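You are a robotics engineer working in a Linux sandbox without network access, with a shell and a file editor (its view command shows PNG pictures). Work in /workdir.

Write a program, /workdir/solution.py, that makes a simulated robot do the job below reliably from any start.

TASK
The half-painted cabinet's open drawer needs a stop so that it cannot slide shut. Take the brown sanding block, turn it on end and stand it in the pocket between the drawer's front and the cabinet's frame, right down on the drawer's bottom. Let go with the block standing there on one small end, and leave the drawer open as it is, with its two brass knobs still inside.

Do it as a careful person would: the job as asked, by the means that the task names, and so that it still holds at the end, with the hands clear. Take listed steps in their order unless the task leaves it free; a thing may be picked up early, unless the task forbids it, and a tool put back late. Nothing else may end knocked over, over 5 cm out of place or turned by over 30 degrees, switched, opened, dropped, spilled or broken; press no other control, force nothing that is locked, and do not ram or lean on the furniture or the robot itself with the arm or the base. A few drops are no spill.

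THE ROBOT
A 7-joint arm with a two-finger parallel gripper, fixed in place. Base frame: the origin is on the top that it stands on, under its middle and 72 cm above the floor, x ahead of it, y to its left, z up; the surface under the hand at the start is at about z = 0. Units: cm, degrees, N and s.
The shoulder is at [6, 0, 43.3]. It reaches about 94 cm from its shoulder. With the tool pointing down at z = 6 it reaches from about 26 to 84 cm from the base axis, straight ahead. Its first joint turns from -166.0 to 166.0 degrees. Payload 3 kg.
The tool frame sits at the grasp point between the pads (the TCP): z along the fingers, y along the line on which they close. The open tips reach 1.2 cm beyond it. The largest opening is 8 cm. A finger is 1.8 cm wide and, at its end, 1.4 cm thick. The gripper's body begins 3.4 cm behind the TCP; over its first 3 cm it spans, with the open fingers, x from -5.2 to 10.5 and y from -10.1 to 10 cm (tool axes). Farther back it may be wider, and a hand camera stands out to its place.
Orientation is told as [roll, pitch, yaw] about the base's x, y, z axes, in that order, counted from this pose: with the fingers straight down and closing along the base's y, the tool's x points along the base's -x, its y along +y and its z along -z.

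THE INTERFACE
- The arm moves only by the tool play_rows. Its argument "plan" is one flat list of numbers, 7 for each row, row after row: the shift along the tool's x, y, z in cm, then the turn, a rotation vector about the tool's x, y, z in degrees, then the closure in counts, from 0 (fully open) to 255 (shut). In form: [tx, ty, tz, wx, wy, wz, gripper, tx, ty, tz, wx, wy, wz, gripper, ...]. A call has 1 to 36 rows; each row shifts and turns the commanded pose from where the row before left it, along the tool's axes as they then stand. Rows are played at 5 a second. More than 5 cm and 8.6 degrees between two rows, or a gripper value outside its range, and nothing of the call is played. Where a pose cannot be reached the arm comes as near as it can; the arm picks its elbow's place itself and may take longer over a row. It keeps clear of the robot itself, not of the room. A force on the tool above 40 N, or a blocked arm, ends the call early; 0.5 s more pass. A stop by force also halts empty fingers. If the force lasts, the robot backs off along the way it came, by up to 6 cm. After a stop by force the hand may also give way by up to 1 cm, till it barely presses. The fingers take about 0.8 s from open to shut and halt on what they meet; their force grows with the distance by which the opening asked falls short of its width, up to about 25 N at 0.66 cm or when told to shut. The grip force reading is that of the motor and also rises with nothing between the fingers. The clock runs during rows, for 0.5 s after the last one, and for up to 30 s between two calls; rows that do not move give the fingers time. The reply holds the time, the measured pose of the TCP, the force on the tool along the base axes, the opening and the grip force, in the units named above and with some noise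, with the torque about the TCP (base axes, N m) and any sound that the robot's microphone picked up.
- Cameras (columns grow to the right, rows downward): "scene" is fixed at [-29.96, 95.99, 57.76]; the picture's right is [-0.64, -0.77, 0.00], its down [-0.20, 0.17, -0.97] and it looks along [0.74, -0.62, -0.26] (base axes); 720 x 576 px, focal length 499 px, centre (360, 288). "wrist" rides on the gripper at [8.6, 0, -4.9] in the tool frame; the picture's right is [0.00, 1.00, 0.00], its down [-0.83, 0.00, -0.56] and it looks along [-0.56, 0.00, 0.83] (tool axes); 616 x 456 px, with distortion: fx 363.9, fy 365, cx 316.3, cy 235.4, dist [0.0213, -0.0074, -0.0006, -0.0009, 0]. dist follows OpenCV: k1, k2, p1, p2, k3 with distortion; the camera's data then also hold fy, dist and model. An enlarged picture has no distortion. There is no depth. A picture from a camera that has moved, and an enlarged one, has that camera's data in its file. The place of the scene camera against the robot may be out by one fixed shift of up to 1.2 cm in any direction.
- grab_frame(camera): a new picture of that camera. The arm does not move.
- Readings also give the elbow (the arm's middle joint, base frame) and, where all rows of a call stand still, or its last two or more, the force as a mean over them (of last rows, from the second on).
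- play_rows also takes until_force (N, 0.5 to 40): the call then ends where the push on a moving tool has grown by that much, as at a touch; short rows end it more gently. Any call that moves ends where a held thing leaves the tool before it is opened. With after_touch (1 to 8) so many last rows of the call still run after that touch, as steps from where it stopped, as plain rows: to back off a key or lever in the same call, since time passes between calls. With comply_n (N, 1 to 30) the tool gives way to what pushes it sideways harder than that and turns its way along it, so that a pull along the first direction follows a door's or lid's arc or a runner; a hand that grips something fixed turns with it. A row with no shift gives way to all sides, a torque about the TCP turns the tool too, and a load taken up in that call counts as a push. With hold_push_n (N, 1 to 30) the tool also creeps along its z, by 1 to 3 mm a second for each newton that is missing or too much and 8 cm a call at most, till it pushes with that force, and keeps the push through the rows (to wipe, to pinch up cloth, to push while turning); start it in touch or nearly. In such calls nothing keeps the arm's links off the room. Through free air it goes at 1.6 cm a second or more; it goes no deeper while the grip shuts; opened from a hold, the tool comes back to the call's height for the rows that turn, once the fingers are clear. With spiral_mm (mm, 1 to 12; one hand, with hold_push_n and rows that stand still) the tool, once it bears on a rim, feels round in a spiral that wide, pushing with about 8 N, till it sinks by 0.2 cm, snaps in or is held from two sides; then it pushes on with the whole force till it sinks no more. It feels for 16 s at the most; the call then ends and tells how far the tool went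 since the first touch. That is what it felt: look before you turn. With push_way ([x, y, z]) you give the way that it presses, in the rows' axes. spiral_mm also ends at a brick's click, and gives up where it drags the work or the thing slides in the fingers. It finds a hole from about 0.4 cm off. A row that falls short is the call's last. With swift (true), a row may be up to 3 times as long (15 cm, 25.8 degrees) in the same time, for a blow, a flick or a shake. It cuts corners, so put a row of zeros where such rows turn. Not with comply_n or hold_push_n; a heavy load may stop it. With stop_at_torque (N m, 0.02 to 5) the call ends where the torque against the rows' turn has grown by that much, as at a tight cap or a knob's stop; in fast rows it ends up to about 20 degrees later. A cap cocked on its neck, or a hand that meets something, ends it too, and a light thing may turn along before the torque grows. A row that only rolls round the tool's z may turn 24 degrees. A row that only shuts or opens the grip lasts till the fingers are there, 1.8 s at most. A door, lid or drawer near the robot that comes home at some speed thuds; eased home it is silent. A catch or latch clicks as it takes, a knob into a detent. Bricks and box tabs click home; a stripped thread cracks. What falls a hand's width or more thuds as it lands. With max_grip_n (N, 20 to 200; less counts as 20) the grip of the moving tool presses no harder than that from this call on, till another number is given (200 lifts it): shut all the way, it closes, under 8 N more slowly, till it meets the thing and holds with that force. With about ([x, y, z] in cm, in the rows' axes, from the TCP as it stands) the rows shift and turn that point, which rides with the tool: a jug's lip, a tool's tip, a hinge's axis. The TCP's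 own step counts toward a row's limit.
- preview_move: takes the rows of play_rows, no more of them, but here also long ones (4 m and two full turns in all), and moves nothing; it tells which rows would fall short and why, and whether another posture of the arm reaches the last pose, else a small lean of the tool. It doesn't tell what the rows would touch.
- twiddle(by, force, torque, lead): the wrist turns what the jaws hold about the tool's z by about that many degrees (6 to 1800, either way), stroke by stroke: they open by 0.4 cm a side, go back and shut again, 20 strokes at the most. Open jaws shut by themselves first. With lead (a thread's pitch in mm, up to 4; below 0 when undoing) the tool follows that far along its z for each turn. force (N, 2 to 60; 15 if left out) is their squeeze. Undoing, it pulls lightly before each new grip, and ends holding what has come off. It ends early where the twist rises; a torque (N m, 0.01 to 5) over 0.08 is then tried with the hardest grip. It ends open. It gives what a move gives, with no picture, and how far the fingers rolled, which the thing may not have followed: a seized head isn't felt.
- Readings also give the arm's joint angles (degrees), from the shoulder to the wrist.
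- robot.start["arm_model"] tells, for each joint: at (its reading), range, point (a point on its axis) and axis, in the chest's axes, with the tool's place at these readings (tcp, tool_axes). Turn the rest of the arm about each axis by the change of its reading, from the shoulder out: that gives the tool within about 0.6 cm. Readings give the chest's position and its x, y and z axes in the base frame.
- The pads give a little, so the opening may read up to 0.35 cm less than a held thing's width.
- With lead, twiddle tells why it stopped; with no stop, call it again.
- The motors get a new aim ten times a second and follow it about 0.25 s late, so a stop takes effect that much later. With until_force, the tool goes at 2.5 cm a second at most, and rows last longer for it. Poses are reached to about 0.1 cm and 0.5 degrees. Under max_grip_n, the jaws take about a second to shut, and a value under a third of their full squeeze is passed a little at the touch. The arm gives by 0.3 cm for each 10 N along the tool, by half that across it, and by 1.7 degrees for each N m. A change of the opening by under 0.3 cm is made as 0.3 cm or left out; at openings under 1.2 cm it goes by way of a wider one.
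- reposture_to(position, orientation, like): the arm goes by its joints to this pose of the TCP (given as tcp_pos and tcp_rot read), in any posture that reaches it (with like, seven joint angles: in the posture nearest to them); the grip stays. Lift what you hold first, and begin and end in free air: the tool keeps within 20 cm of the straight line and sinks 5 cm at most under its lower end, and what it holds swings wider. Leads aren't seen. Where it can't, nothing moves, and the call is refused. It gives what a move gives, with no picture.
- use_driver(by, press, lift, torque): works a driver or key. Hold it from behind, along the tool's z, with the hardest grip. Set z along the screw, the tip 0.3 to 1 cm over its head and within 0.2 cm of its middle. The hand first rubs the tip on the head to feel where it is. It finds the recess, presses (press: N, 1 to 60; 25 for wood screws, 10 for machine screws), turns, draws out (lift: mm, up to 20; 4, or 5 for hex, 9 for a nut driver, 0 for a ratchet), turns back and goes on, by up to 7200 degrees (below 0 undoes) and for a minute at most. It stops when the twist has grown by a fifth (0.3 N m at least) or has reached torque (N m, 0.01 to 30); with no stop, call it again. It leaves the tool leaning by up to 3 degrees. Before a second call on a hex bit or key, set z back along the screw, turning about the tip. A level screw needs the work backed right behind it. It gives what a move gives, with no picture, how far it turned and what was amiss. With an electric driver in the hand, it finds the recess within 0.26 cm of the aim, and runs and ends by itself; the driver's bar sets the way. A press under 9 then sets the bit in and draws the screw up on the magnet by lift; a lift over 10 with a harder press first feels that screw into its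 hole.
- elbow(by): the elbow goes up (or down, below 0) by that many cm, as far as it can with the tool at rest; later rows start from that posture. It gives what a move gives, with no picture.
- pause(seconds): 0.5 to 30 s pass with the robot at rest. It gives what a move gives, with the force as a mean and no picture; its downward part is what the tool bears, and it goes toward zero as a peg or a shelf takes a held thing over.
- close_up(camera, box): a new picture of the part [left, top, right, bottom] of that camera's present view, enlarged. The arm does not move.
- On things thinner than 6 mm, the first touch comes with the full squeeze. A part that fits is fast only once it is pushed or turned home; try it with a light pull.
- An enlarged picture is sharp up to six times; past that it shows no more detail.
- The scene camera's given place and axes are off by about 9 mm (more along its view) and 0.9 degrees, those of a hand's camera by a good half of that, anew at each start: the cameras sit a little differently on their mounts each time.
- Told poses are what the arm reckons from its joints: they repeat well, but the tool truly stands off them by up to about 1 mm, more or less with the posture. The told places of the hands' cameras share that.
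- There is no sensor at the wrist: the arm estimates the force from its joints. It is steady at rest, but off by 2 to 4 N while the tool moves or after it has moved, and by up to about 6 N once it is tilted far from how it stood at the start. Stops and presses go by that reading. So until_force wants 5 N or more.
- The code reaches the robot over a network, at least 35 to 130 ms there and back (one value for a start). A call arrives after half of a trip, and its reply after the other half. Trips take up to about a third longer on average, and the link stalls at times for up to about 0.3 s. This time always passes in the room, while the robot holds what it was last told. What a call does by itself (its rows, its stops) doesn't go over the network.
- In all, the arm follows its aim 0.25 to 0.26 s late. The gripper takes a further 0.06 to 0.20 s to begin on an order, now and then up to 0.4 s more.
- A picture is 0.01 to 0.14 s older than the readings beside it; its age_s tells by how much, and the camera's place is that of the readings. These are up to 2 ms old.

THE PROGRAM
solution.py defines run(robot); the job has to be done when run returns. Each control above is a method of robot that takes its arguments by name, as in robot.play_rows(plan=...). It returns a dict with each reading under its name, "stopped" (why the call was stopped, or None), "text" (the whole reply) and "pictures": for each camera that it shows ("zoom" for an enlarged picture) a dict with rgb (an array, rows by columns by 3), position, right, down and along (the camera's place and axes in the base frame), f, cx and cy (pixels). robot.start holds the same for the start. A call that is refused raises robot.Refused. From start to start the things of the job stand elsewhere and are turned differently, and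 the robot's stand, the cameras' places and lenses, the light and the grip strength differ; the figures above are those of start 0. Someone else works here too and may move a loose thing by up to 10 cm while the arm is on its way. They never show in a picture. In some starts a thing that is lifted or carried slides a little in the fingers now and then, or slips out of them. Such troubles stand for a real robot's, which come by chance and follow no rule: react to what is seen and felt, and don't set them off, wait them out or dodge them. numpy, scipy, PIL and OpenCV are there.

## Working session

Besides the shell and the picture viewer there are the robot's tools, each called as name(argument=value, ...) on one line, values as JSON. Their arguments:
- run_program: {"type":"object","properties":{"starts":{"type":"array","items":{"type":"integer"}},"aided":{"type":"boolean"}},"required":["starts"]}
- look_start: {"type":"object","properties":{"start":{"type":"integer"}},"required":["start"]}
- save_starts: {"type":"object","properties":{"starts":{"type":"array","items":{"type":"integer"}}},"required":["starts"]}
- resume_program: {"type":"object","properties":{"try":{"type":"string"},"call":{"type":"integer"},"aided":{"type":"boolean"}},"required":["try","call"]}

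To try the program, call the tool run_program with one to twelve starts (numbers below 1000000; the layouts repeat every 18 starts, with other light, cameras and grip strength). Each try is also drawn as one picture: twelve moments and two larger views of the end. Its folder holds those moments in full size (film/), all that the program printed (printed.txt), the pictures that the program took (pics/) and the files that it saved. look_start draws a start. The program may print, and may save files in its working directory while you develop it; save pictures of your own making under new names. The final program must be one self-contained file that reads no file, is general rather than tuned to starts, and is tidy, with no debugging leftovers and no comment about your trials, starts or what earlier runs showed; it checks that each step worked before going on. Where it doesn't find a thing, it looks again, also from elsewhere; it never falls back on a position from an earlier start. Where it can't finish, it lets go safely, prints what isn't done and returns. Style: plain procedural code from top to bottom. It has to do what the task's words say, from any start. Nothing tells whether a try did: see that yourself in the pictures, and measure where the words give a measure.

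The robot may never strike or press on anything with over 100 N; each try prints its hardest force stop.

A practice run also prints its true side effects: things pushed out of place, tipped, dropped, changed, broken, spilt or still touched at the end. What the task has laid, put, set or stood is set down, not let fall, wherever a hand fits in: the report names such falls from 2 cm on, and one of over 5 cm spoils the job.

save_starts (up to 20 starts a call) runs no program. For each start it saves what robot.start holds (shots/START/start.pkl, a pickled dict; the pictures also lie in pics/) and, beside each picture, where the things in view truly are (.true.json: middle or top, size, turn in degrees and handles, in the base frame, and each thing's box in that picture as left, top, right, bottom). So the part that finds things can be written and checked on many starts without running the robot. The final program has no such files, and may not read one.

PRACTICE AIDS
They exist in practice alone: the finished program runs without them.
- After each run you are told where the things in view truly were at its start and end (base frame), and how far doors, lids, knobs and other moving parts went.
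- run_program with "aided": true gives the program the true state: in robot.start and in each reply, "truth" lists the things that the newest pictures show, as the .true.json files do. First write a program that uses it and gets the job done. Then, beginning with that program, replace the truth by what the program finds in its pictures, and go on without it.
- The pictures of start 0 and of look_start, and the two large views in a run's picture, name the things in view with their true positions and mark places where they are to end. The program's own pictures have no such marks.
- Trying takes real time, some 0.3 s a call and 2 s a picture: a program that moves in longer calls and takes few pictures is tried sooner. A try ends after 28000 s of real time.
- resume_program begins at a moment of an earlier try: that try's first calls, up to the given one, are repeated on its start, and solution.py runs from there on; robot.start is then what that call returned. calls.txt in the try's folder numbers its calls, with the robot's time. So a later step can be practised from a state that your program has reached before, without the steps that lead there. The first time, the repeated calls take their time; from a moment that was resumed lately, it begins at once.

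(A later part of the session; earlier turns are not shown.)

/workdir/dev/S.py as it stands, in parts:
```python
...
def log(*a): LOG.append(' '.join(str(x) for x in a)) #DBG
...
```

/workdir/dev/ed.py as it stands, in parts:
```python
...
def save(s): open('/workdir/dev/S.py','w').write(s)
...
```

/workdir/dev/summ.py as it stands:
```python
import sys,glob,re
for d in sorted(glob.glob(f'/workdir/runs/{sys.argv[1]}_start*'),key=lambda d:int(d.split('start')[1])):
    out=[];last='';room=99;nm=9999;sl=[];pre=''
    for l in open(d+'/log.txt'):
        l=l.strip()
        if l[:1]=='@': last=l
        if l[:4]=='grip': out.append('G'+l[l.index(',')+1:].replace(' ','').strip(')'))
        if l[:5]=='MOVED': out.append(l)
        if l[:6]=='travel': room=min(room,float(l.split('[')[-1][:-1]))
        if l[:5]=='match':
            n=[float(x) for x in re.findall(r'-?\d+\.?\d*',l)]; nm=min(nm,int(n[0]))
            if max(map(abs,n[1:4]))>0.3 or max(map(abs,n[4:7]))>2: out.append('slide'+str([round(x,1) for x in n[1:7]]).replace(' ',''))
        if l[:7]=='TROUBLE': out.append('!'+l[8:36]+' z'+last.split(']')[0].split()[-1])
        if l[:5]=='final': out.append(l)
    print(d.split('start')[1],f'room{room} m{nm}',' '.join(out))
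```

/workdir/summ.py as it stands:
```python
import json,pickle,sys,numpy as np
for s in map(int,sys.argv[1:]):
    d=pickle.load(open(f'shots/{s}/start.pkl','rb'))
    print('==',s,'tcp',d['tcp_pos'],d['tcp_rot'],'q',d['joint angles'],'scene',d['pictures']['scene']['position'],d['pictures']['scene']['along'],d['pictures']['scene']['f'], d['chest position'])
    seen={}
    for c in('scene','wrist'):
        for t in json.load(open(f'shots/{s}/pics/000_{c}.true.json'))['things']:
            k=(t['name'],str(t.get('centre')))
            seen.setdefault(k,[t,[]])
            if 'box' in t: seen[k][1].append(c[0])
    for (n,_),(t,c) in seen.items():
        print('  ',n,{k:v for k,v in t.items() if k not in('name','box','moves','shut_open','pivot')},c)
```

```bash
cd /workdir/runs; for f in 0[0-2]*/log.txt; do grep -B7 "TROUBLE the block has slipped" $f | grep -E "^glide|^travel|^   @|^--|^TROUB" | awk -v f=$f '/^glide/{g=$0} /^   @/{ if ($0 ~ /left|slip|gone|lost/ && !d) {print f, substr($0,1,200); d=1} } /^TROUB/{d=0}'; done | cut -c1-250 | tail -40
```

```text
013_start4/log.txt    @ 46.9 [38.56, 50.22, 6.69] [0.4, 40.0, 24.1] [-0.3, 1.0, -0.6] 0.0 34.5 stopped in row 4: the held thing left the tool; the commande []
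013_start4/log.txt    @ 121.2 [37.06, 56.31, 31.46] [9.3, 1.5, -96.9] [0.4, -0.2, 3.1] 2.0 0.0 the held thing left the tool; the commanded pose is now the  ['heard: thud']
013_start5/log.txt    @ 96.0 [53.14, 20.01, 31.99] [8.1, -5.3, 155.3] [1.7, -1.1, 1.3] 1.01 0.0 the held thing left the tool; the commanded pose is now the  ['heard: thud']
013_start5/log.txt    @ 179.7 [57.19, 17.94, 9.35] [0.2, 20.0, 59.6] [-0.5, -0.4, 1.1] 1.46 0.0 the held thing left the tool; the commanded pose is now the  []
014_start11/log.txt    @ 144.2 [41.44, 62.87, 22.93] [-1.4, -16.5, -5.1] [-1.1, 1.8, 6.4] 0.06 0.0 the held thing left the tool; the commanded pose is now the  []
014_start12/log.txt    @ 52.1 [73.41, 14.43, 7.76] [0.2, -0.3, -103.1] [0.9, 0.6, -0.4] 0.0 33.4 stopped in row 4: the held thing left the tool; the commande []
014_start12/log.txt    @ 79.8 [73.43, 14.5, 9.31] [0.0, -0.1, -31.2] [0.9, -0.2, -0.9] 0.59 0.1 the held thing left the tool; the commanded pose is now the  []
015_start11/log.txt    @ 337.3 [46.23, 67.39, 10.71] [-0.3, 40.0, -135.1] [0.4, 0.4, -1.7] 0.0 26.3 stopped in row 5: the held thing left the tool; the commande []
015_start11/log.txt    @ 393.9 [48.3, 64.58, 8.01] [-0.1, -17.4, 37.9] [-0.1, -0.2, -1.0] 0.0 0.0 stopped in row 6: the held thing left the tool; the commande []
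016_start11/log.txt    @ 214.5 [46.12, 67.29, 11.32] [-13.7, 42.0, -142.2] [0.2, 1.3, -1.5] 0.0 26.9 stopped in row 5: the held thing left the tool; the commande []
016_start11/log.txt    @ 295.8 [38.81, 59.36, 7.01] [0.2, 39.9, 140.3] [0.7, 0.9, -1.3] 0.0 0.0 stopped in row 5: the held thing left the tool; the commande []
016_start11/log.txt    @ 353.7 [49.76, 60.86, 14.66] [-0.2, -11.7, -20.2] [0.3, 1.0, -1.6] 0.0 24.5 stopped in row 5: the held thing left the tool; the commande []
016_start11/log.txt    @ 372.2 [49.77, 60.58, 16.05] [0.4, -12.1, -21.4] [0.3, -1.7, -1.1] 0.56 0.0 stopped in row 6: the held thing left the tool; the commande []
016_start11/log.txt    @ 408.7 [51.47, 66.25, 10.22] [0.1, -18.2, 81.5] [-2.0, -0.1, -2.5] 0.0 26.3 stopped in row 5: the held thing left the tool; the commande []
017_start0/log.txt    @ 93.2 [39.86, 68.04, 16.13] [-32.8, 18.4, 120.5] [-1.9, 0.9, 2.8] 1.19 0.1 the held thing left the tool; the commanded pose is now the  []
020_start4/log.txt    @ 150.7 [35.63, 57.74, 9.55] [2.7, -6.2, -169.9] [0.9, 1.6, 1.1] 1.42 0.0 the held thing left the tool; the commanded pose is now the  []
020_start4/log.txt    @ 192.5 [35.57, 56.16, 9.34] [-0.1, 40.1, -171.1] [1.7, -0.7, 0.4] 5.15 0.1 stopped in row 6: the held thing left the tool; the commande []
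020_start8/log.txt    @ 107.6 [64.25, 13.9, 7.29] [0.2, -18.0, 13.9] [-1.3, 1.2, -1.7] 0.61 0.0 stopped in row 5: the held thing left the tool; the commande []
020_start8/log.txt    @ 197.9 [70.27, 2.61, 15.77] [0.3, -11.8, 119.6] [-0.7, -1.8, -1.5] 1.74 0.1 stopped in row 6: the held thing left the tool; the commande []
020_start8/log.txt    @ 242.0 [71.84, -1.82, 7.99] [0.1, 44.8, 116.0] [0.0, 0.0, -0.4] 3.92 0.1 stopped in row 5: the held thing left the tool; the commande []
021_start22/log.txt    @ 63.1 [50.84, 55.4, 12.91] [0.0, 72.4, 160.2] [-0.7, -2.1, 0.6] 0.0 26.7 stopped in row 8: the held thing left the tool; the commande []
021_start24/log.txt    @ 60.3 [69.03, 10.16, 9.39] [0.1, 35.0, 5.6] [0.6, 0.1, 0.1] 3.47 0.0 stopped in row 6: the held thing left the tool; the commande []
021_start25/log.txt    @ 142.5 [74.62, 14.1, 12.71] [-0.3, -11.9, -39.4] [1.2, 0.3, 0.0] 2.0 0.0 stopped in row 7: the held thing left the tool; the commande []
023_start22/log.txt    @ 85.0 [44.47, 51.88, 8.6] [0.0, 39.9, 100.3] [0.2, -0.2, 0.5] 0.0 24.7 stopped in row 6: the held thing left the tool; the commande []
023_start25/log.txt    @ 181.8 [69.67, 19.97, 45.46] [-3.8, -13.3, 30.0] [-0.2, -0.2, 4.4] 0.0 0.0 the held thing left the tool; the commanded pose is now the  ['heard: thud']
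023_start7/log.txt    @ 118.3 [74.81, 9.89, 15.47] [-8.1, -44.5, -45.9] [-1.9, -0.2, 0.4] 0.02 0.0 the held thing left the tool; the commanded pose is now the  []
```

```bash
cd /workdir/dev; cp S.py ../solution.py
```

```text
(no output)
```

run_program(starts=[49,36,37,38,39,40,41,42,43,44,45,46])

```text
start 49: the program ran to its end; ended at 206 s after 133 calls; force stops 0; side effects: none; picture: runs/024_start49/film.png
truly, at the start (base frame, cm): sanding block middle [42.5, -9.4, 1.5], turned 64.0 degrees; brass drop pull middle [36.0, -39.9, 44.4], turned to 0.0 degrees (shut 0.0, open 150.0); cabinet drawer middle [45.7, -39.8, 45.1], slid to 13.0 (shut 0.0, open 13.0); wet paint brush middle [54.6, -52.3, 53.7], turned 91.0 degrees
truly, at the end (base frame, cm): sanding block middle [46.5, -39.8, 47.9], turned -180.0 degrees; spare brass knob middle [45.0, -29.0, 43.7], turned -90.0 degrees; wet paint brush middle [54.6, -52.3, 53.7], turned 91.0 degrees; cabinet drawer middle [45.7, -39.8, 45.1], slid to 13.0 (shut 0.0, open 13.0); brass drop pull middle [36.0, -39.9, 44.4], turned to 0.0 degrees (shut 0.0, open 150.0); spare brass knob middle [45.0, -50.0, 43.7], turned -90.0 degrees
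truly, parts that move: brass drop pull turns from 0 (shut) to 150 (open) degrees: 0 at the start, 0 to 0 on the way, 0 at the end; cabinet drawer slides from 0 (shut) to 130 (open) mm: 130 at the start, 130 to 130 on the way, 130 at the end; mirror door turns from 0 (shut) to 120 (open) degrees: 0 at the start, 0 to 0 on the way, 0 at the end; water mister trigger turns from 0 (shut) to 20 (open) degrees: -0 at the start, -0 to -0 on the way, -0 at the end
Setback: the block is not where it was.
Setback: the block has slipped out of the fingers.
Done: the block stands in the pocket, and the drawer is open with both knobs in it.

start 36: the program ran to its end; ended at 1014 s after 654 calls; force stops 0; side effects: none; picture: runs/024_start36/film.png
truly, at the start (base frame, cm): sanding block middle [37.3, 63.5, 1.5], turned -136.0 degrees
truly, at the end (base frame, cm): sanding block middle [37.3, 63.5, 1.5], turned -136.0 degrees; cream paint jar lid middle [42.0, -11.0, 8.4], turned -80.0 degrees; cream paint jar middle [42.0, -11.0, 4.4], turned -80.0 degrees; hair dryer switch middle [49.5, -32.6, 4.4], slid to -0.0 (shut 0.0, open 2.6); wet paint brush middle [54.6, 22.7, 53.7], turned 91.0 degrees; hair dryer middle [46.8, -28.3, 2.3], turned 92.0 degrees
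truly, parts that move: brass drop pull turns from 0 (shut) to 150 (open) degrees: 0 at the start, 0 to 0 on the way, 0 at the end; cabinet drawer slides from 0 (shut) to 130 (open) mm: 130 at the start, 130 to 130 on the way, 130 at the end; mirror door turns from 0 (shut) to 120 (open) degrees: 0 at the start, 0 to 0 on the way, 0 at the end; hair dryer switch slides from 0 (shut) to 26 (open) mm: -0 at the start, -0 to -0 on the way, -0 at the end
Setback: the block is nowhere to be seen on the bench.
Setback: the block is nowhere to be seen on the bench.
Setback: the block is nowhere to be seen on the bench.
Setback: the block is nowhere to be seen on the bench.
Setback: the block is nowhere to be seen on the bench.
Setback: the block is nowhere to be seen on the bench.
Setback: the block is nowhere to be seen on the bench.
Setback: the block is nowhere to be seen on the bench.
Setback: the block is nowhere to be seen on the bench.
Setback: the block is nowhere to be seen on the bench.
Setback: the block is nowhere to be seen on the bench.
Setback: the block is nowhere to be seen on the bench.
Not done: the block has not been stood in the drawer's pocket; the block is nowhere to be seen on the bench.

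start 37: the program ran to its end; ended at 154 s after 104 calls; force stops 0; side effects: none; picture: runs/024_start37/film.png
truly, at the start (base frame, cm): sanding block middle [52.8, -40.7, 1.5], turned 150.0 degrees; drawer top [25.2, -46.5, 42.4], turned 180.0 degrees; wet paint brush middle [12.7, -54.6, 53.7], turned 1.0 degrees; spare brass knob middle [15.0, -45.0, 43.7], turned 180.0 degrees; cabinet drawer middle [25.2, -45.7, 45.1], slid to 13.0 (shut 0.0, open 13.0); brass drop pull middle [25.1, -36.0, 44.4], turned to 0.0 degrees (shut 0.0, open 150.0); spare brass knob middle [36.0, -45.0, 43.7], turned 180.0 degrees; mirrored cabinet middle [25.2, -61.5, 34.1], turned 180.0 degrees
truly, at the end (base frame, cm): sanding block middle [25.1, -46.8, 47.9], turned -90.0 degrees; drawer top [25.2, -46.5, 42.4], turned 180.0 degrees; wet paint brush middle [12.7, -54.6, 53.7], turned 1.0 degrees; cabinet drawer middle [25.2, -45.7, 45.1], slid to 13.0 (shut 0.0, open 13.0); brass drop pull middle [25.1, -36.0, 44.4], turned to -0.0 degrees (shut 0.0, open 150.0); spare brass knob middle [15.0, -45.0, 43.7], turned 180.0 degrees; spare brass knob middle [36.0, -45.0, 43.7], turned 180.0 degrees
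truly, parts that move: cabinet drawer slides from 0 (shut) to 130 (open) mm: 130 at the start, 130 to 130 on the way, 130 at the end; brass drop pull turns from 0 (shut) to 150 (open) degrees: 0 at the start, 0 to 0 on the way, -0 at the end; mirror door turns from 0 (shut) to 120 (open) degrees: 0 at the start, 0 to 0 on the way, 0 at the end; desk fan speed dial turns from 0 (shut) to 120 (open) degrees: 0 at the start, 0 to 0 on the way, 0 at the end
Setback: the block has slipped out of the fingers.
Done: the block stands in the pocket, and the drawer is open with both knobs in it.

start 38: the program ran to its end; ended at 168 s after 118 calls; force stops 0; side effects: none; picture: runs/024_start38/film.png
truly, at the start (base frame, cm): sanding block middle [74.6, 14.7, 1.5], turned 110.0 degrees; brass drop pull middle [46.7, -4.1, 44.4], turned to 0.0 degrees (shut 0.0, open 150.0); cabinet drawer middle [53.7, -10.9, 45.1], slid to 13.0 (shut 0.0, open 13.0); wet paint brush middle [51.1, -26.1, 53.7], turned 46.0 degrees
truly, at the end (base frame, cm): sanding block middle [54.7, -11.8, 47.9], turned -45.0 degrees; drawer top [54.3, -11.5, 42.4], turned -135.0 degrees; wet paint brush middle [51.1, -26.1, 53.7], turned 46.0 degrees; cabinet drawer middle [53.7, -10.9, 45.1], slid to 13.0 (shut 0.0, open 13.0); brass drop pull middle [46.7, -4.1, 44.4], turned to -0.0 degrees (shut 0.0, open 150.0); spare brass knob middle [46.0, -17.7, 43.7], turned -135.0 degrees; spare brass knob middle [60.8, -2.8, 43.7], turned -135.0 degrees
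truly, parts that move: brass drop pull turns from 0 (shut) to 150 (open) degrees: 0 at the start, 0 to 0 on the way, -0 at the end; cabinet drawer slides from 0 (shut) to 130 (open) mm: 130 at the start, 130 to 130 on the way, 130 at the end; mirror door turns from 0 (shut) to 120 (open) degrees: 0 at the start, 0 to 0 on the way, 0 at the end; desk fan vanes turns from 0 (shut) to 180 (open) degrees: 0 at the start, 0 to 0 on the way, 0 at the end; desk fan speed dial turns from 0 (shut) to 120 (open) degrees: 0 at the start, 0 to 0 on the way, 0 at the end
Done: the block stands in the pocket, and the drawer is open with both knobs in it.

start 39: the program ran to its end; ended at 333 s after 220 calls; force stops 0; side effects: none; picture: runs/024_start39/film.png
truly, at the start (base frame, cm): sanding block middle [39.4, 59.7, 1.5], turned -48.0 degrees; wet paint brush middle [54.6, 17.7, 53.7], turned 91.0 degrees; spare brass knob middle [45.0, 20.0, 43.7], turned -90.0 degrees; cabinet drawer middle [45.7, 30.2, 45.1], slid to 13.0 (shut 0.0, open 13.0); brass drop pull middle [36.0, 30.1, 44.4], turned to 0.0 degrees (shut 0.0, open 150.0)
truly, at the end (base frame, cm): sanding block middle [47.1, 30.3, 47.9], turned -180.0 degrees; drawer top [46.5, 30.2, 42.4], turned -90.0 degrees; wet paint brush middle [54.6, 17.7, 53.7], turned 91.0 degrees; cabinet drawer middle [45.7, 30.2, 45.1], slid to 13.0 (shut 0.0, open 13.0); brass drop pull middle [36.0, 30.1, 44.4], turned to -0.0 degrees (shut 0.0, open 150.0); spare brass knob middle [45.0, 20.0, 43.7], turned -90.0 degrees; spare brass knob middle [45.0, 41.0, 43.7], turned -90.0 degrees
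truly, parts that move: cabinet drawer slides from 0 (shut) to 130 (open) mm: 130 at the start, 130 to 130 on the way, 130 at the end; brass drop pull turns from 0 (shut) to 150 (open) degrees: 0 at the start, 0 to 0 on the way, -0 at the end; mirror door turns from 0 (shut) to 120 (open) degrees: 0 at the start, 0 to 0 on the way, 0 at the end; desk fan speed dial turns from 0 (shut) to 120 (open) degrees: 0 at the start, 0 to 0 on the way, 0 at the end; desk fan vanes turns from 0 (shut) to 180 (open) degrees: 0 at the start, 0 to 0 on the way, 0 at the end
Setback: the block has slipped out of the fingers.
Setback: the block has slipped out of the fingers.
Setback: the block has slipped out of the fingers.
Done: the block stands in the pocket, and the drawer is open with both knobs in it.

start 40: the program ran to its end; ended at 124 s after 86 calls; force stops 0; side effects: none; picture: runs/024_start40/film.png
truly, at the start (base frame, cm): sanding block middle [36.0, 49.1, 1.5], turned -156.0 degrees; drawer top [46.5, 25.2, 42.4], turned -90.0 degrees; wet paint brush middle [54.6, 12.7, 53.7], turned 91.0 degrees; spare brass knob middle [45.0, 15.0, 43.7], turned -90.0 degrees; cabinet drawer middle [45.7, 25.2, 45.1], slid to 13.0 (shut 0.0, open 13.0); brass drop pull middle [36.0, 25.1, 44.4], turned to 0.0 degrees (shut 0.0, open 150.0); spare brass knob middle [45.0, 36.0, 43.7], turned -90.0 degrees; mirrored cabinet middle [61.5, 25.2, 34.1], turned -90.0 degrees
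truly, at the end (base frame, cm): sanding block middle [46.8, 25.3, 47.9], turned 0.0 degrees; drawer top [46.5, 25.2, 42.4], turned -90.0 degrees; wet paint brush middle [54.6, 12.7, 53.7], turned 91.0 degrees; cabinet drawer middle [45.7, 25.2, 45.1], slid to 13.0 (shut 0.0, open 13.0); brass drop pull middle [36.0, 25.1, 44.4], turned to -0.0 degrees (shut 0.0, open 150.0); spare brass knob middle [45.0, 15.0, 43.7], turned -90.0 degrees; spare brass knob middle [45.0, 36.0, 43.7], turned -90.0 degrees
truly, parts that move: cabinet drawer slides from 0 (shut) to 130 (open) mm: 130 at the start, 130 to 130 on the way, 130 at the end; brass drop pull turns from 0 (shut) to 150 (open) degrees: 0 at the start, 0 to 0 on the way, -0 at the end; mirror door turns from 0 (shut) to 120 (open) degrees: 0 at the start, 0 to 0 on the way, 0 at the end
Setback: the block has slipped out of the fingers.
Done: the block stands in the pocket, and the drawer is open with both knobs in it.

start 41: the program ran to its end; ended at 139 s after 92 calls; force stops 0; side effects: none; picture: runs/024_start41/film.png
truly, at the start (base frame, cm): sanding block middle [53.7, 4.7, 1.5], turned 121.0 degrees; brass drop pull middle [67.8, -16.9, 44.4], turned to 0.0 degrees (shut 0.0, open 150.0)
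truly, at the end (base frame, cm): sanding block middle [73.9, -7.8, 47.9], turned -135.0 degrees; spare brass knob middle [66.5, -2.8, 43.7], turned -45.0 degrees; cabinet drawer middle [74.5, -9.9, 45.1], slid to 13.0 (shut 0.0, open 13.0); wet paint brush middle [89.7, -12.5, 53.7], turned 136.0 degrees; brass drop pull middle [67.8, -16.9, 44.4], turned to 0.0 degrees (shut 0.0, open 150.0); spare brass knob middle [81.3, -17.6, 43.7], turned -45.0 degrees
truly, parts that move: brass drop pull turns from 0 (shut) to 150 (open) degrees: 0 at the start, 0 to 0 on the way, 0 at the end; cabinet drawer slides from 0 (shut) to 130 (open) mm: 130 at the start, 130 to 130 on the way, 130 at the end; mirror door turns from 0 (shut) to 120 (open) degrees: 0 at the start, 0 to 0 on the way, 0 at the end
Done: the block stands in the pocket, and the drawer is open with both knobs in it.

start 42: the program ran to its end; ended at 132 s after 93 calls; force stops 0; side effects: none; picture: runs/024_start42/film.png
truly, at the start (base frame, cm): sanding block middle [66.6, 9.8, 1.5], turned -175.0 degrees; brass drop pull middle [43.2, -7.7, 44.4], turned to 0.0 degrees (shut 0.0, open 150.0); cabinet drawer middle [50.1, -14.4, 45.1], slid to 13.0 (shut 0.0, open 13.0); wet paint brush middle [47.6, -29.6, 53.7], turned 46.0 degrees
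truly, at the end (base frame, cm): sanding block middle [50.9, -15.1, 47.9], turned -45.0 degrees; drawer top [50.7, -15.0, 42.4], turned -135.0 degrees; wet paint brush middle [47.6, -29.6, 53.7], turned 46.0 degrees; cabinet drawer middle [50.1, -14.4, 45.1], slid to 13.0 (shut 0.0, open 13.0); brass drop pull middle [43.2, -7.7, 44.4], turned to -0.0 degrees (shut 0.0, open 150.0); spare brass knob middle [42.4, -21.2, 43.7], turned -135.0 degrees; spare brass knob middle [57.3, -6.4, 43.7], turned -135.0 degrees
truly, parts that move: brass drop pull turns from 0 (shut) to 150 (open) degrees: 0 at the start, 0 to 0 on the way, -0 at the end; cabinet drawer slides from 0 (shut) to 130 (open) mm: 130 at the start, 130 to 130 on the way, 130 at the end; mirror door turns from 0 (shut) to 120 (open) degrees: 0 at the start, 0 to 0 on the way, 0 at the end
Done: the block stands in the pocket, and the drawer is open with both knobs in it.

start 43: the program ran to its end; ended at 197 s after 134 calls; force stops 0; side effects: none; picture: runs/024_start43/film.png
truly, at the start (base frame, cm): sanding block middle [74.7, 14.2, 1.5], turned 9.0 degrees; brass drop pull middle [46.7, -4.1, 44.4], turned to 0.0 degrees (shut 0.0, open 150.0); cabinet drawer middle [53.7, -10.9, 45.1], slid to 13.0 (shut 0.0, open 13.0)
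truly, at the end (base frame, cm): sanding block middle [54.7, -11.8, 47.9], turned -45.0 degrees; drawer top [54.3, -11.5, 42.4], turned -135.0 degrees; wet paint brush middle [51.1, -26.1, 53.7], turned 46.0 degrees; cabinet drawer middle [53.7, -10.9, 45.1], slid to 13.0 (shut 0.0, open 13.0); brass drop pull middle [46.7, -4.1, 44.4], turned to -0.0 degrees (shut 0.0, open 150.0); spare brass knob middle [46.0, -17.7, 43.7], turned -135.0 degrees; spare brass knob middle [60.8, -2.8, 43.7], turned -135.0 degrees
truly, parts that move: brass drop pull turns from 0 (shut) to 150 (open) degrees: 0 at the start, 0 to 0 on the way, -0 at the end; cabinet drawer slides from 0 (shut) to 130 (open) mm: 130 at the start, 130 to 130 on the way, 130 at the end; mirror door turns from 0 (shut) to 120 (open) degrees: 0 at the start, 0 to 0 on the way, 0 at the end; desk fan vanes turns from 0 (shut) to 180 (open) degrees: 0 at the start, 0 to 0 on the way, 0 at the end; desk fan speed dial turns from 0 (shut) to 120 (open) degrees: 0 at the start, 0 to 0 on the way, 0 at the end
Setback: the block is not where it was.
Done: the block stands in the pocket, and the drawer is open with both knobs in it.

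start 44: the program ran to its end; ended at 140 s after 94 calls; force stops 0; side effects: none; picture: runs/024_start44/film.png
truly, at the start (base frame, cm): sanding block middle [68.8, 7.6, 1.5], turned 10.0 degrees; brass drop pull middle [43.2, -7.7, 44.4], turned to 0.0 degrees (shut 0.0, open 150.0); spare brass knob middle [42.4, -21.2, 43.7], turned -135.0 degrees; cabinet drawer middle [50.1, -14.4, 45.1], slid to 13.0 (shut 0.0, open 13.0); wet paint brush middle [47.6, -29.6, 53.7], turned 46.0 degrees
truly, at the end (base frame, cm): sanding block middle [50.8, -15.0, 47.9], turned 135.0 degrees; wet paint brush middle [47.6, -29.6, 53.7], turned 46.0 degrees; cabinet drawer middle [50.1, -14.4, 45.1], slid to 13.0 (shut 0.0, open 13.0); brass drop pull middle [43.2, -7.7, 44.4], turned to -0.0 degrees (shut 0.0, open 150.0); spare brass knob middle [42.4, -21.2, 43.7], turned -135.0 degrees; spare brass knob middle [57.3, -6.4, 43.7], turned -135.0 degrees
truly, parts that move: brass drop pull turns from 0 (shut) to 150 (open) degrees: 0 at the start, 0 to 0 on the way, -0 at the end; cabinet drawer slides from 0 (shut) to 130 (open) mm: 130 at the start, 130 to 130 on the way, 130 at the end; mirror door turns from 0 (shut) to 120 (open) degrees: 0 at the start, 0 to 0 on the way, 0 at the end; desk fan speed dial turns from 0 (shut) to 120 (open) degrees: 0 at the start, 0 to 0 on the way, 0 at the end
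Done: the block stands in the pocket, and the drawer is open with both knobs in it.

start 45: the program ran to its end; ended at 143 s after 97 calls; force stops 0; side effects: none; picture: runs/024_start45/film.png
truly, at the start (base frame, cm): sanding block middle [40.8, -34.5, 1.5], turned -39.0 degrees; brass drop pull middle [36.0, -59.9, 44.4], turned to 0.0 degrees (shut 0.0, open 150.0); cabinet drawer middle [45.7, -59.8, 45.1], slid to 13.0 (shut 0.0, open 13.0)
truly, at the end (base frame, cm): sanding block middle [46.5, -57.8, 47.9], turned 0.0 degrees; drawer top [46.5, -59.8, 42.4], turned -90.0 degrees; spare brass knob middle [45.0, -49.0, 43.7], turned -90.0 degrees; cabinet drawer middle [45.7, -59.8, 45.1], slid to 13.0 (shut 0.0, open 13.0); brass drop pull middle [36.0, -59.9, 44.4], turned to 0.0 degrees (shut 0.0, open 150.0); wet paint brush middle [54.6, -72.3, 53.7], turned 91.0 degrees; spare brass knob middle [45.0, -70.0, 43.7], turned -90.0 degrees
truly, parts that move: brass drop pull turns from 0 (shut) to 150 (open) degrees: 0 at the start, 0 to 0 on the way, 0 at the end; cabinet drawer slides from 0 (shut) to 130 (open) mm: 130 at the start, 130 to 130 on the way, 130 at the end; desk fan vanes turns from 0 (shut) to 180 (open) degrees: 0 at the start, 0 to 0 on the way, 0 at the end; mirror door turns from 0 (shut) to 120 (open) degrees: 0 at the start, 0 to 0 on the way, 0 at the end; desk fan speed dial turns from 0 (shut) to 120 (open) degrees: 0 at the start, 0 to 0 on the way, 0 at the end
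Setback: the block does not show where it was set down.
Done: the block stands in the pocket, and the drawer is open with both knobs in it.

start 46: the program ran to its end; ended at 222 s after 147 calls; force stops 0; side effects: none; picture: runs/024_start46/film.png
truly, at the start (base frame, cm): sanding block middle [35.7, 55.2, 1.5], turned -156.0 degrees; brass drop pull middle [36.0, 25.1, 44.4], turned to 0.0 degrees (shut 0.0, open 150.0); cabinet drawer middle [45.7, 25.2, 45.1], slid to 13.0 (shut 0.0, open 13.0); spare brass knob middle [45.0, 36.0, 43.7], turned -90.0 degrees; wet paint brush middle [54.6, 12.7, 53.7], turned 91.0 degrees; spare brass knob middle [45.0, 15.0, 43.7], turned -90.0 degrees
truly, at the end (base frame, cm): sanding block middle [46.7, 25.2, 47.9], turned -180.0 degrees; drawer top [46.5, 25.2, 42.4], turned -90.0 degrees; wet paint brush middle [54.6, 12.7, 53.7], turned 91.0 degrees; cabinet drawer middle [45.7, 25.2, 45.1], slid to 13.0 (shut 0.0, open 13.0); brass drop pull middle [36.0, 25.1, 44.4], turned to -0.0 degrees (shut 0.0, open 150.0); spare brass knob middle [45.0, 15.0, 43.7], turned -90.0 degrees; spare brass knob middle [45.0, 36.0, 43.7], turned -90.0 degrees
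truly, parts that move: brass drop pull turns from 0 (shut) to 150 (open) degrees: 0 at the start, 0 to 0 on the way, -0 at the end; cabinet drawer slides from 0 (shut) to 130 (open) mm: 130 at the start, 130 to 130 on the way, 130 at the end; mirror door turns from 0 (shut) to 120 (open) degrees: 0 at the start, 0 to 0 on the way, 0 at the end; desk fan speed dial turns from 0 (shut) to 120 (open) degrees: 0 at the start, 0 to 0 on the way, 0 at the end; desk fan vanes turns from 0 (shut) to 180 (open) degrees: 0 at the start, 0 to 0 on the way, 0 at the end
Setback: the block is not where it was.
The block has slid toward the fingertips: it is set down and taken again.
Setback: the block has slipped out of the fingers.
Done: the block stands in the pocket, and the drawer is open with both knobs in it.
```

```bash
cd /workdir/dev; python summ.py 024; grep -c "^outline" ../runs/024_*/log.txt | tr '\n' ' '
```

```text
36 room0.8 m9999 !the block is nowhere to be s z39.94 !the block is nowhere to be s z40.03 !the block is nowhere to be s z40.03 !the block is nowhere to be s z40.0 !the block is nowhere to be s z40.02 !the block is nowhere to be s z39.97 !the block is nowhere to be s z37.56 !the block is nowhere to be s z40.0 !the block is nowhere to be s z40.01 !the block is nowhere to be s z39.95 !the block is nowhere to be s z37.58 !the block is nowhere to be s z40.03
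37 room3.1 m23 G18,0,2.4 !the block has slipped out of z7.6 G18,0,2.4 G12,0,2.7 final [-5.34 -0.14 48.08] 0.1
38 room3.2 m39 G0,0,2.0 G45,180,2.7 G12,0,2.7 final [-5.41  0.07 48.09] 0.1
39 room1.4 m25 G35,180,2.7 G12,0,2.7 !the block has slipped out of z15.76 G40,180,2.7 !the block has slipped out of z18.09 G[3.5-6.10.] G18,0,2.4 !the block has slipped out of z9.19 G18,0,2.4 G12,0,2.7 final [-5.24  0.03 47.86] 0.2
40 room2.6 m13 G18,0,2.4 !the block has slipped out of z13.9 G12,0,2.7 final [-5.62  0.01 48.05] 0.4
41 room3.3 m214 G40,180,2.7 G12,0,2.7 final [-5.41  1.98 48.11] 0.1
42 room3.2 m62 G35,180,2.7 G12,0,2.7 final [-5.5   0.03 48.04] 0.1
43 room2.9 m53 G20,180,2.0 !the block is not where it wa z9.4 G0,180,5.0 slide[-0.0,0.0,0.6,-0.2,0.1,0.0] G40,180,2.7 G12,0,2.7 final [-5.28 -0.09 48.17] 0.1
44 room2.4 m80 G18,0,2.4 G12,0,2.7 final [-5.56 -0.07 48.1 ] 0.1
45 room3.0 m25 G18,0,2.4 slide[-0.3,-0.2,0.3,-0.5,-3.9,-3.2] !the block does not show wher z16.15 G12,0,2.7 slide[2.1,0.0,-0.0,-0.1,0.2,0.2] final [-5.61  2.05 48.29] 0.3
46 room1.8 m59 G35,180,2.7 !the block is not where it wa z6.39 G18,0,2.4 G12,0,2.7 slide[2.4,-0.0,0.1,-0.8,0.0,0.0] !slid z15.78 !the block has slipped out of z13.12 G12,0,2.7 final [-5.59  0.04 48.14] 0.1
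49 room2.1 m56 G35,180,2.7 !the block is not where it wa z9.38 G40,180,2.7 !the block has slipped out of z9.38 G40,180,2.7 G12,0,2.7 final [-5.53  0.01 48.06] 0.3
../runs/024_start36/log.txt:0 ../runs/024_start37/log.txt:0 ../runs/024_start38/log.txt:0 ../runs/024_start39/log.txt:1 ../runs/024_start40/log.txt:0 ../runs/024_start41/log.txt:0 ../runs/024_start42/log.txt:0 ../runs/024_start43/log.txt:0 ../runs/024_start44/log.txt:0 ../runs/024_start45/log.txt:0 ../runs/024_start46/log.txt:0 ../runs/024_start49/log.txt:0 
```

```bash
cd /workdir/runs/024_start36; grep -v "^   @\|^travel" log.txt | head -30 | cut -c1-160; cd pics; ls *.png | head -12 | tr '\n' ' '; python -c "
from PIL import Image
import glob
n=sorted(glob.glob('*.png'))[2:11]
W=Image.new('RGB',(616*3,456*3))
for i,k in enumerate(n): W.paste(Image.open(k).resize((616,456)),(616*(i%3),456*(i//3)))
W.resize((1386,1026)).save('/tmp/a.png')"
```

```text
go a view of the drawer 581 38 [6. 6.] 2
cabinet [52.4  35.18  0.42 13.06] 0.96
knobs []
patch 0.94 [ 2.  37.3 64.2 40. ] 0.059
go a view of the bench 397 44 [6. 7.] 4
go a view of the bench 338 39 [6. 7.] 3
go a view of the bench 346 70 [6. 7.] 5
go a view of the bench 403 2 [6. 7.] 2
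go a view of the bench 34 200 [6. 7.] 5
go a view of the bench 554 36 [6. 7.] 3
go a view of the bench 460 53 [6. 7.] 3
go a view of the bench 910 48 [6. 7.] 5
refine 2 [ 21.42 -24.77   0.04] 23 28 65 0.004
refine 0 [ 25.43 -24.52 -90.53] 18 28 67 0.004
go a view of the bench 1133 12 [6. 7.] 2
go a view of the bench 757 95 [6. 7.] 4
go a view of the bench 723 14 [6. 7.] 4
go a view of the bench 385 108 [6.  5.2] 4
TROUBLE the block is nowhere to be seen on the bench
patch 0.94 [ 2.  37.3 64.2 40. ] 0.06
go a view of the bench 397 44 [6. 7.] 2
go a view of the bench 385 108 [6.  5.2] 2
go a view of the bench 757 48 [5.9 6.1] 2
go a view of the bench 460 47 [6. 7.] 2
go a view of the bench 554 36 [6. 7.] 2
go a view of the bench 34 200 [6. 7.] 3
go a view of the bench 338 39 [6. 7.] 3
go a view of the bench 403 27 [5.9 7. ] 4
go a view of the bench 346 70 [6. 7.] 3
go a view of the bench 723 132 [5. 7.] 2
000_scene.png 000_wrist.png 001_scene.png 006_wrist.png 007_scene.png 008_zoom.png 014_wrist.png 020_wrist.png 029_wrist.png 033_wrist.png 041_wrist.png 046_wrist.png 
```

View /tmp/a.png

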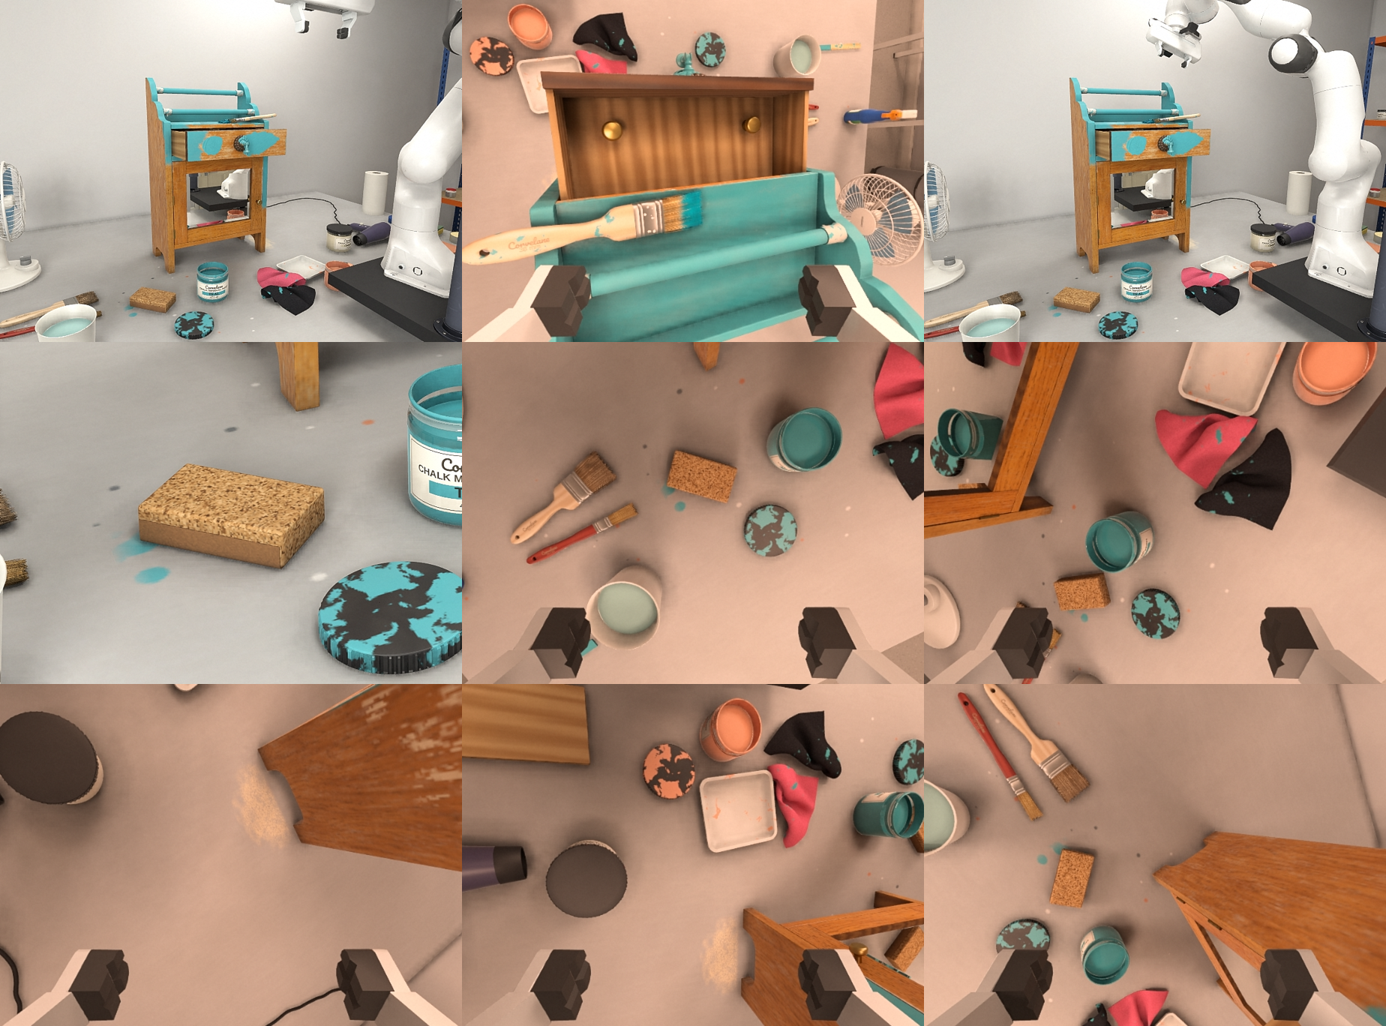

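save_starts(starts=[500,501,502,503,504,505,506,507,508,509,510,511,512,513,514,515,516,517,518,519])

```text
shots/500: start.pkl, pics/000_scene.true.json, pics/000_wrist.true.json
shots/501: start.pkl, pics/000_scene.true.json, pics/000_wrist.true.json
shots/502: start.pkl, pics/000_scene.true.json, pics/000_wrist.true.json
shots/503: start.pkl, pics/000_scene.true.json, pics/000_wrist.true.json
shots/504: start.pkl, pics/000_scene.true.json, pics/000_wrist.true.json
shots/505: start.pkl, pics/000_scene.true.json, pics/000_wrist.true.json
shots/506: start.pkl, pics/000_scene.true.json, pics/000_wrist.true.json
shots/507: start.pkl, pics/000_scene.true.json, pics/000_wrist.true.json
shots/508: start.pkl, pics/000_scene.true.json, pics/000_wrist.true.json
shots/509: start.pkl, pics/000_scene.true.json, pics/000_wrist.true.json
shots/510: start.pkl, pics/000_scene.true.json, pics/000_wrist.true.json
shots/511: start.pkl, pics/000_scene.true.json, pics/000_wrist.true.json
shots/512: start.pkl, pics/000_scene.true.json, pics/000_wrist.true.json
shots/513: start.pkl, pics/000_scene.true.json, pics/000_wrist.true.json
shots/514: start.pkl, pics/000_scene.true.json, pics/000_wrist.true.json
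shots/515: start.pkl, pics/000_scene.true.json, pics/000_wrist.true.json
shots/516: start.pkl, pics/000_scene.true.json, pics/000_wrist.true.json
shots/517: start.pkl, pics/000_scene.true.json, pics/000_wrist.true.json
shots/518: start.pkl, pics/000_scene.true.json, pics/000_wrist.true.json
shots/519: start.pkl, pics/000_scene.true.json, pics/000_wrist.true.json
```

save_starts(starts=[520,521,522,523,524,525,526,527,528,529,530,531,532,533,534,535,536,537,538,539])

```text
shots/520: start.pkl, pics/000_scene.true.json, pics/000_wrist.true.json
shots/521: start.pkl, pics/000_scene.true.json, pics/000_wrist.true.json
shots/522: start.pkl, pics/000_scene.true.json, pics/000_wrist.true.json
shots/523: start.pkl, pics/000_scene.true.json, pics/000_wrist.true.json
shots/524: start.pkl, pics/000_scene.true.json, pics/000_wrist.true.json
shots/525: start.pkl, pics/000_scene.true.json, pics/000_wrist.true.json
shots/526: start.pkl, pics/000_scene.true.json, pics/000_wrist.true.json
shots/527: start.pkl, pics/000_scene.true.json, pics/000_wrist.true.json
shots/528: start.pkl, pics/000_scene.true.json, pics/000_wrist.true.json
shots/529: start.pkl, pics/000_scene.true.json, pics/000_wrist.true.json
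shots/530: start.pkl, pics/000_scene.true.json, pics/000_wrist.true.json
shots/531: start.pkl, pics/000_scene.true.json, pics/000_wrist.true.json
shots/532: start.pkl, pics/000_scene.true.json, pics/000_wrist.true.json
shots/533: start.pkl, pics/000_scene.true.json, pics/000_wrist.true.json
shots/534: start.pkl, pics/000_scene.true.json, pics/000_wrist.true.json
shots/535: start.pkl, pics/000_scene.true.json, pics/000_wrist.true.json
shots/536: start.pkl, pics/000_scene.true.json, pics/000_wrist.true.json
shots/537: start.pkl, pics/000_scene.true.json, pics/000_wrist.true.json
shots/538: start.pkl, pics/000_scene.true.json, pics/000_wrist.true.json
shots/539: start.pkl, pics/000_scene.true.json, pics/000_wrist.true.json
```

```bash
cd /workdir; ls shots | tr '\n' ' '; ls shots/500 shots/500/pics
```

```text
0 1 10 11 12 13 14 15 16 17 18 19 2 20 21 22 23 24 25 26 27 28 29 3 30 31 32 33 34 35 36 37 38 39 4 40 41 42 43 44 45 46 47 48 49 5 50 500 501 502 503 504 505 506 507 508 509 51 510 511 512 513 514 515 516 517 518 519 52 520 521 522 523 524 525 526 527 528 529 53 530 531 532 533 534 535 536 537 538 539 6 7 8 9 shots/500:
pics
start.pkl

shots/500/pics:
000_scene.json
000_scene.png
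000_scene.true.json
000_wrist.json
000_wrist.png
000_wrist.true.json
```

```bash
cd /workdir/dev; cat > wb.py <<'EOF'
import numpy as np, cv2, glob
from PIL import Image
from scipy import ndimage
def chroma(rgb):
    rgb=cv2.GaussianBlur(rgb.astype(np.float32),(0,0),1.5)
    ok=(rgb.min(2)>40)&(rgb.max(2)<248)
    l=np.log(rgb+1)
    return np.dstack([l[...,0]-l[...,2], l[...,1]-(l[...,0]+l[...,2])/2]),ok
def mode(rgb):
    c,ok=chroma(rgb); c=c[ok]
    h,a,b=np.histogram2d(*c.T,bins=(np.arange(-1,1.5,0.01),np.arange(-.4,.4,0.01)))
    h=ndimage.gaussian_filter(h,(4,2))
    i,j=np.unravel_index(h.argmax(),h.shape); m=np.array([a[i],b[j]])+0.005
    return m,(np.abs(c-m)<(0.1,0.05)).all(1).sum()/ok.size
if __name__=='__main__':
  for cam in('wrist','scene'):
    R=[]
    for d in glob.glob('../shots/*'):
        m,sh=mode(np.array(Image.open(d+f'/pics/000_{cam}.png').convert('RGB')))
        R.append((round(m[0],2),round(m[1],2),round(sh,2),int(d.split('/')[-1])))
    R=np.array(sorted(R)); np.set_printoptions(suppress=True,linewidth=200)
    print(cam,'std',R[:,:2].std(0).round(3),'min share',np.sort(R[:,2])[:5]); print(R[:5].tolist(),R[-7:].tolist()); print(np.sort(R[:,1])[[0,1,2,-3,-2,-1]])
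  for f in sorted(glob.glob('../runs/024_start36/pics/*_wrist.png'))[:8]: print(f[-13:],mode(np.array(Image.open(f).convert('RGB'))))
EOF
python wb.py
```

```text
wrist std [0.073 0.012] min share [0.19 0.26 0.29 0.31 0.35]
[[-0.11, 0.02, 0.39, 50.0], [-0.06, -0.0, 0.47, 1.0], [-0.06, -0.0, 0.94, 6.0], [-0.05, -0.01, 0.35, 33.0], [-0.04, 0.01, 0.45, 53.0]] [[0.16, 0.01, 0.58, 538.0], [0.16, 0.03, 0.26, 526.0], [0.17, -0.0, 0.79, 13.0], [0.17, 0.01, 0.49, 17.0], [0.17, 0.02, 0.85, 52.0], [0.18, 0.01, 0.71, 533.0], [0.4, -0.03, 0.69, 36.0]]
[-0.03 -0.01 -0.01  0.03  0.03  0.04]
scene std [0.064 0.011] min share [0.61 0.63 0.65 0.65 0.65]
[[-0.13, -0.0, 0.73, 50.0], [-0.09, -0.0, 0.71, 33.0], [-0.09, 0.01, 0.74, 32.0], [-0.08, -0.0, 0.75, 1.0], [-0.06, 0.02, 0.61, 503.0]] [[0.16, -0.01, 0.65, 22.0], [0.16, 0.01, 0.63, 537.0], [0.17, 0.02, 0.71, 516.0], [0.18, -0.0, 0.72, 511.0], [0.18, 0.03, 0.65, 526.0], [0.2, -0.01, 0.75, 522.0], [0.21, -0.0, 0.76, 500.0]]
[-0.02 -0.01 -0.01  0.03  0.03  0.03]
000_wrist.png (array([ 0.395, -0.035]), np.float64(0.694566672362725))
006_wrist.png (array([ 0.395, -0.035]), np.float64(0.3937329118250171))
014_wrist.png (array([ 0.395, -0.035]), np.float64(0.8338530986557302))
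020_wrist.png (array([ 0.405, -0.035]), np.float64(0.7172547846889952))
029_wrist.png (array([ 0.405, -0.035]), np.float64(0.7661091649578492))
033_wrist.png (array([ 0.415, -0.035]), np.float64(0.6926371326042379))
041_wrist.png (array([ 0.395, -0.035]), np.float64(0.7068915185691501))
046_wrist.png (array([ 0.415, -0.035]), np.float64(0.6491014467988152))
```

```bash
cd /workdir/dev; cat > wb2.py <<'EOF'
from wb import *
np.set_printoptions(suppress=True,linewidth=200)
for cam in('wrist','scene'):
    R=[]
    for d in glob.glob('../shots/*'):
        im=np.array(Image.open(d+f'/pics/000_{cam}.png').convert('RGB')); g=im.astype(np.float32).mean(2)
        hp=g-cv2.GaussianBlur(g,(0,0),2)
        G=lambda s:np.hypot(*np.gradient(cv2.GaussianBlur(g,(0,0),s)))
        a,b=G(0.5),G(2); k=b>np.percentile(b,99.5)
        c,ok=chroma(im); m,_=mode(im)
        R.append((np.median(g),(im.max(2)>250).mean()*100,np.median(np.abs(hp)),np.median(cv2.dilate(a,np.ones((3,3)))[k]/b[k]),np.percentile(g,1),int(d.split('/')[-1])))
    R=np.array(R)
    for i,n in enumerate(('median','clip%','noise','sharp','black')):
        o=R[np.argsort(R[:,i])]
        print(cam,n,[(round(r[i],2),int(r[-1])) for r in o[:3].tolist()],round(np.median(o[:,i]),2),[(round(r[i],2),int(r[-1])) for r in o[-3:].tolist()])
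EOF
python wb2.py; grep -n "make_view" S.py
```

```text
wrist median [(120.67, 1), (126.67, 532), (132.0, 35)] 161.17 [(211.33, 30), (220.67, 8), (221.33, 53)]
wrist clip% [(0.0, 3), (0.0, 35), (0.0, 27)] 1.51 [(33.73, 30), (37.42, 53), (40.52, 8)]
wrist noise [(0.58, 44), (0.62, 512), (0.64, 42)] 1.23 [(2.05, 38), (2.09, 18), (2.12, 527)]
wrist sharp [(2.04, 509), (2.04, 12), (2.05, 536)] 2.62 [(3.08, 510), (3.15, 515), (3.16, 531)]
wrist black [(24.33, 530), (26.0, 6), (26.0, 44)] 43.83 [(58.0, 13), (59.0, 508), (62.33, 12)]
scene median [(110.67, 29), (123.67, 41), (128.67, 502)] 160.5 [(194.33, 521), (195.0, 537), (205.67, 509)]
scene clip% [(0.0, 502), (0.0, 535), (0.0, 29)] 2.42 [(14.24, 12), (16.68, 503), (17.63, 537)]
scene noise [(0.69, 4), (0.74, 18), (0.76, 50)] 1.41 [(2.21, 8), (2.24, 504), (2.32, 516)]
scene sharp [(2.62, 50), (2.68, 8), (2.68, 521)] 3.04 [(3.6, 18), (3.63, 16), (3.76, 4)]
scene black [(22.67, 4), (28.33, 46), (28.33, 29)] 40.67 [(54.33, 523), (57.0, 531), (62.33, 509)]
134:def make_view(picture):
978:    view = make_view(reply["pictures"]["wrist"]) #DBG
979:#REL    view = make_view(robot.grab_frame(camera="wrist")["pictures"]["wrist"])
1034:    found = search_cabinet(make_view(robot.grab_frame(camera="scene")["pictures"]["scene"]))
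1041:        found = search_cabinet(make_view(robot.grab_frame(camera="scene")["pictures"]["scene"]))
1053:    scene = make_view(robot.grab_frame(camera="scene")["pictures"]["scene"])
1063:            zoom = make_view(zoom["pictures"]["zoom"])
1473:    world["camera"] = np.linalg.inv(world["tool"]) @ make_view(start["pictures"]["wrist"])["pose"]
```

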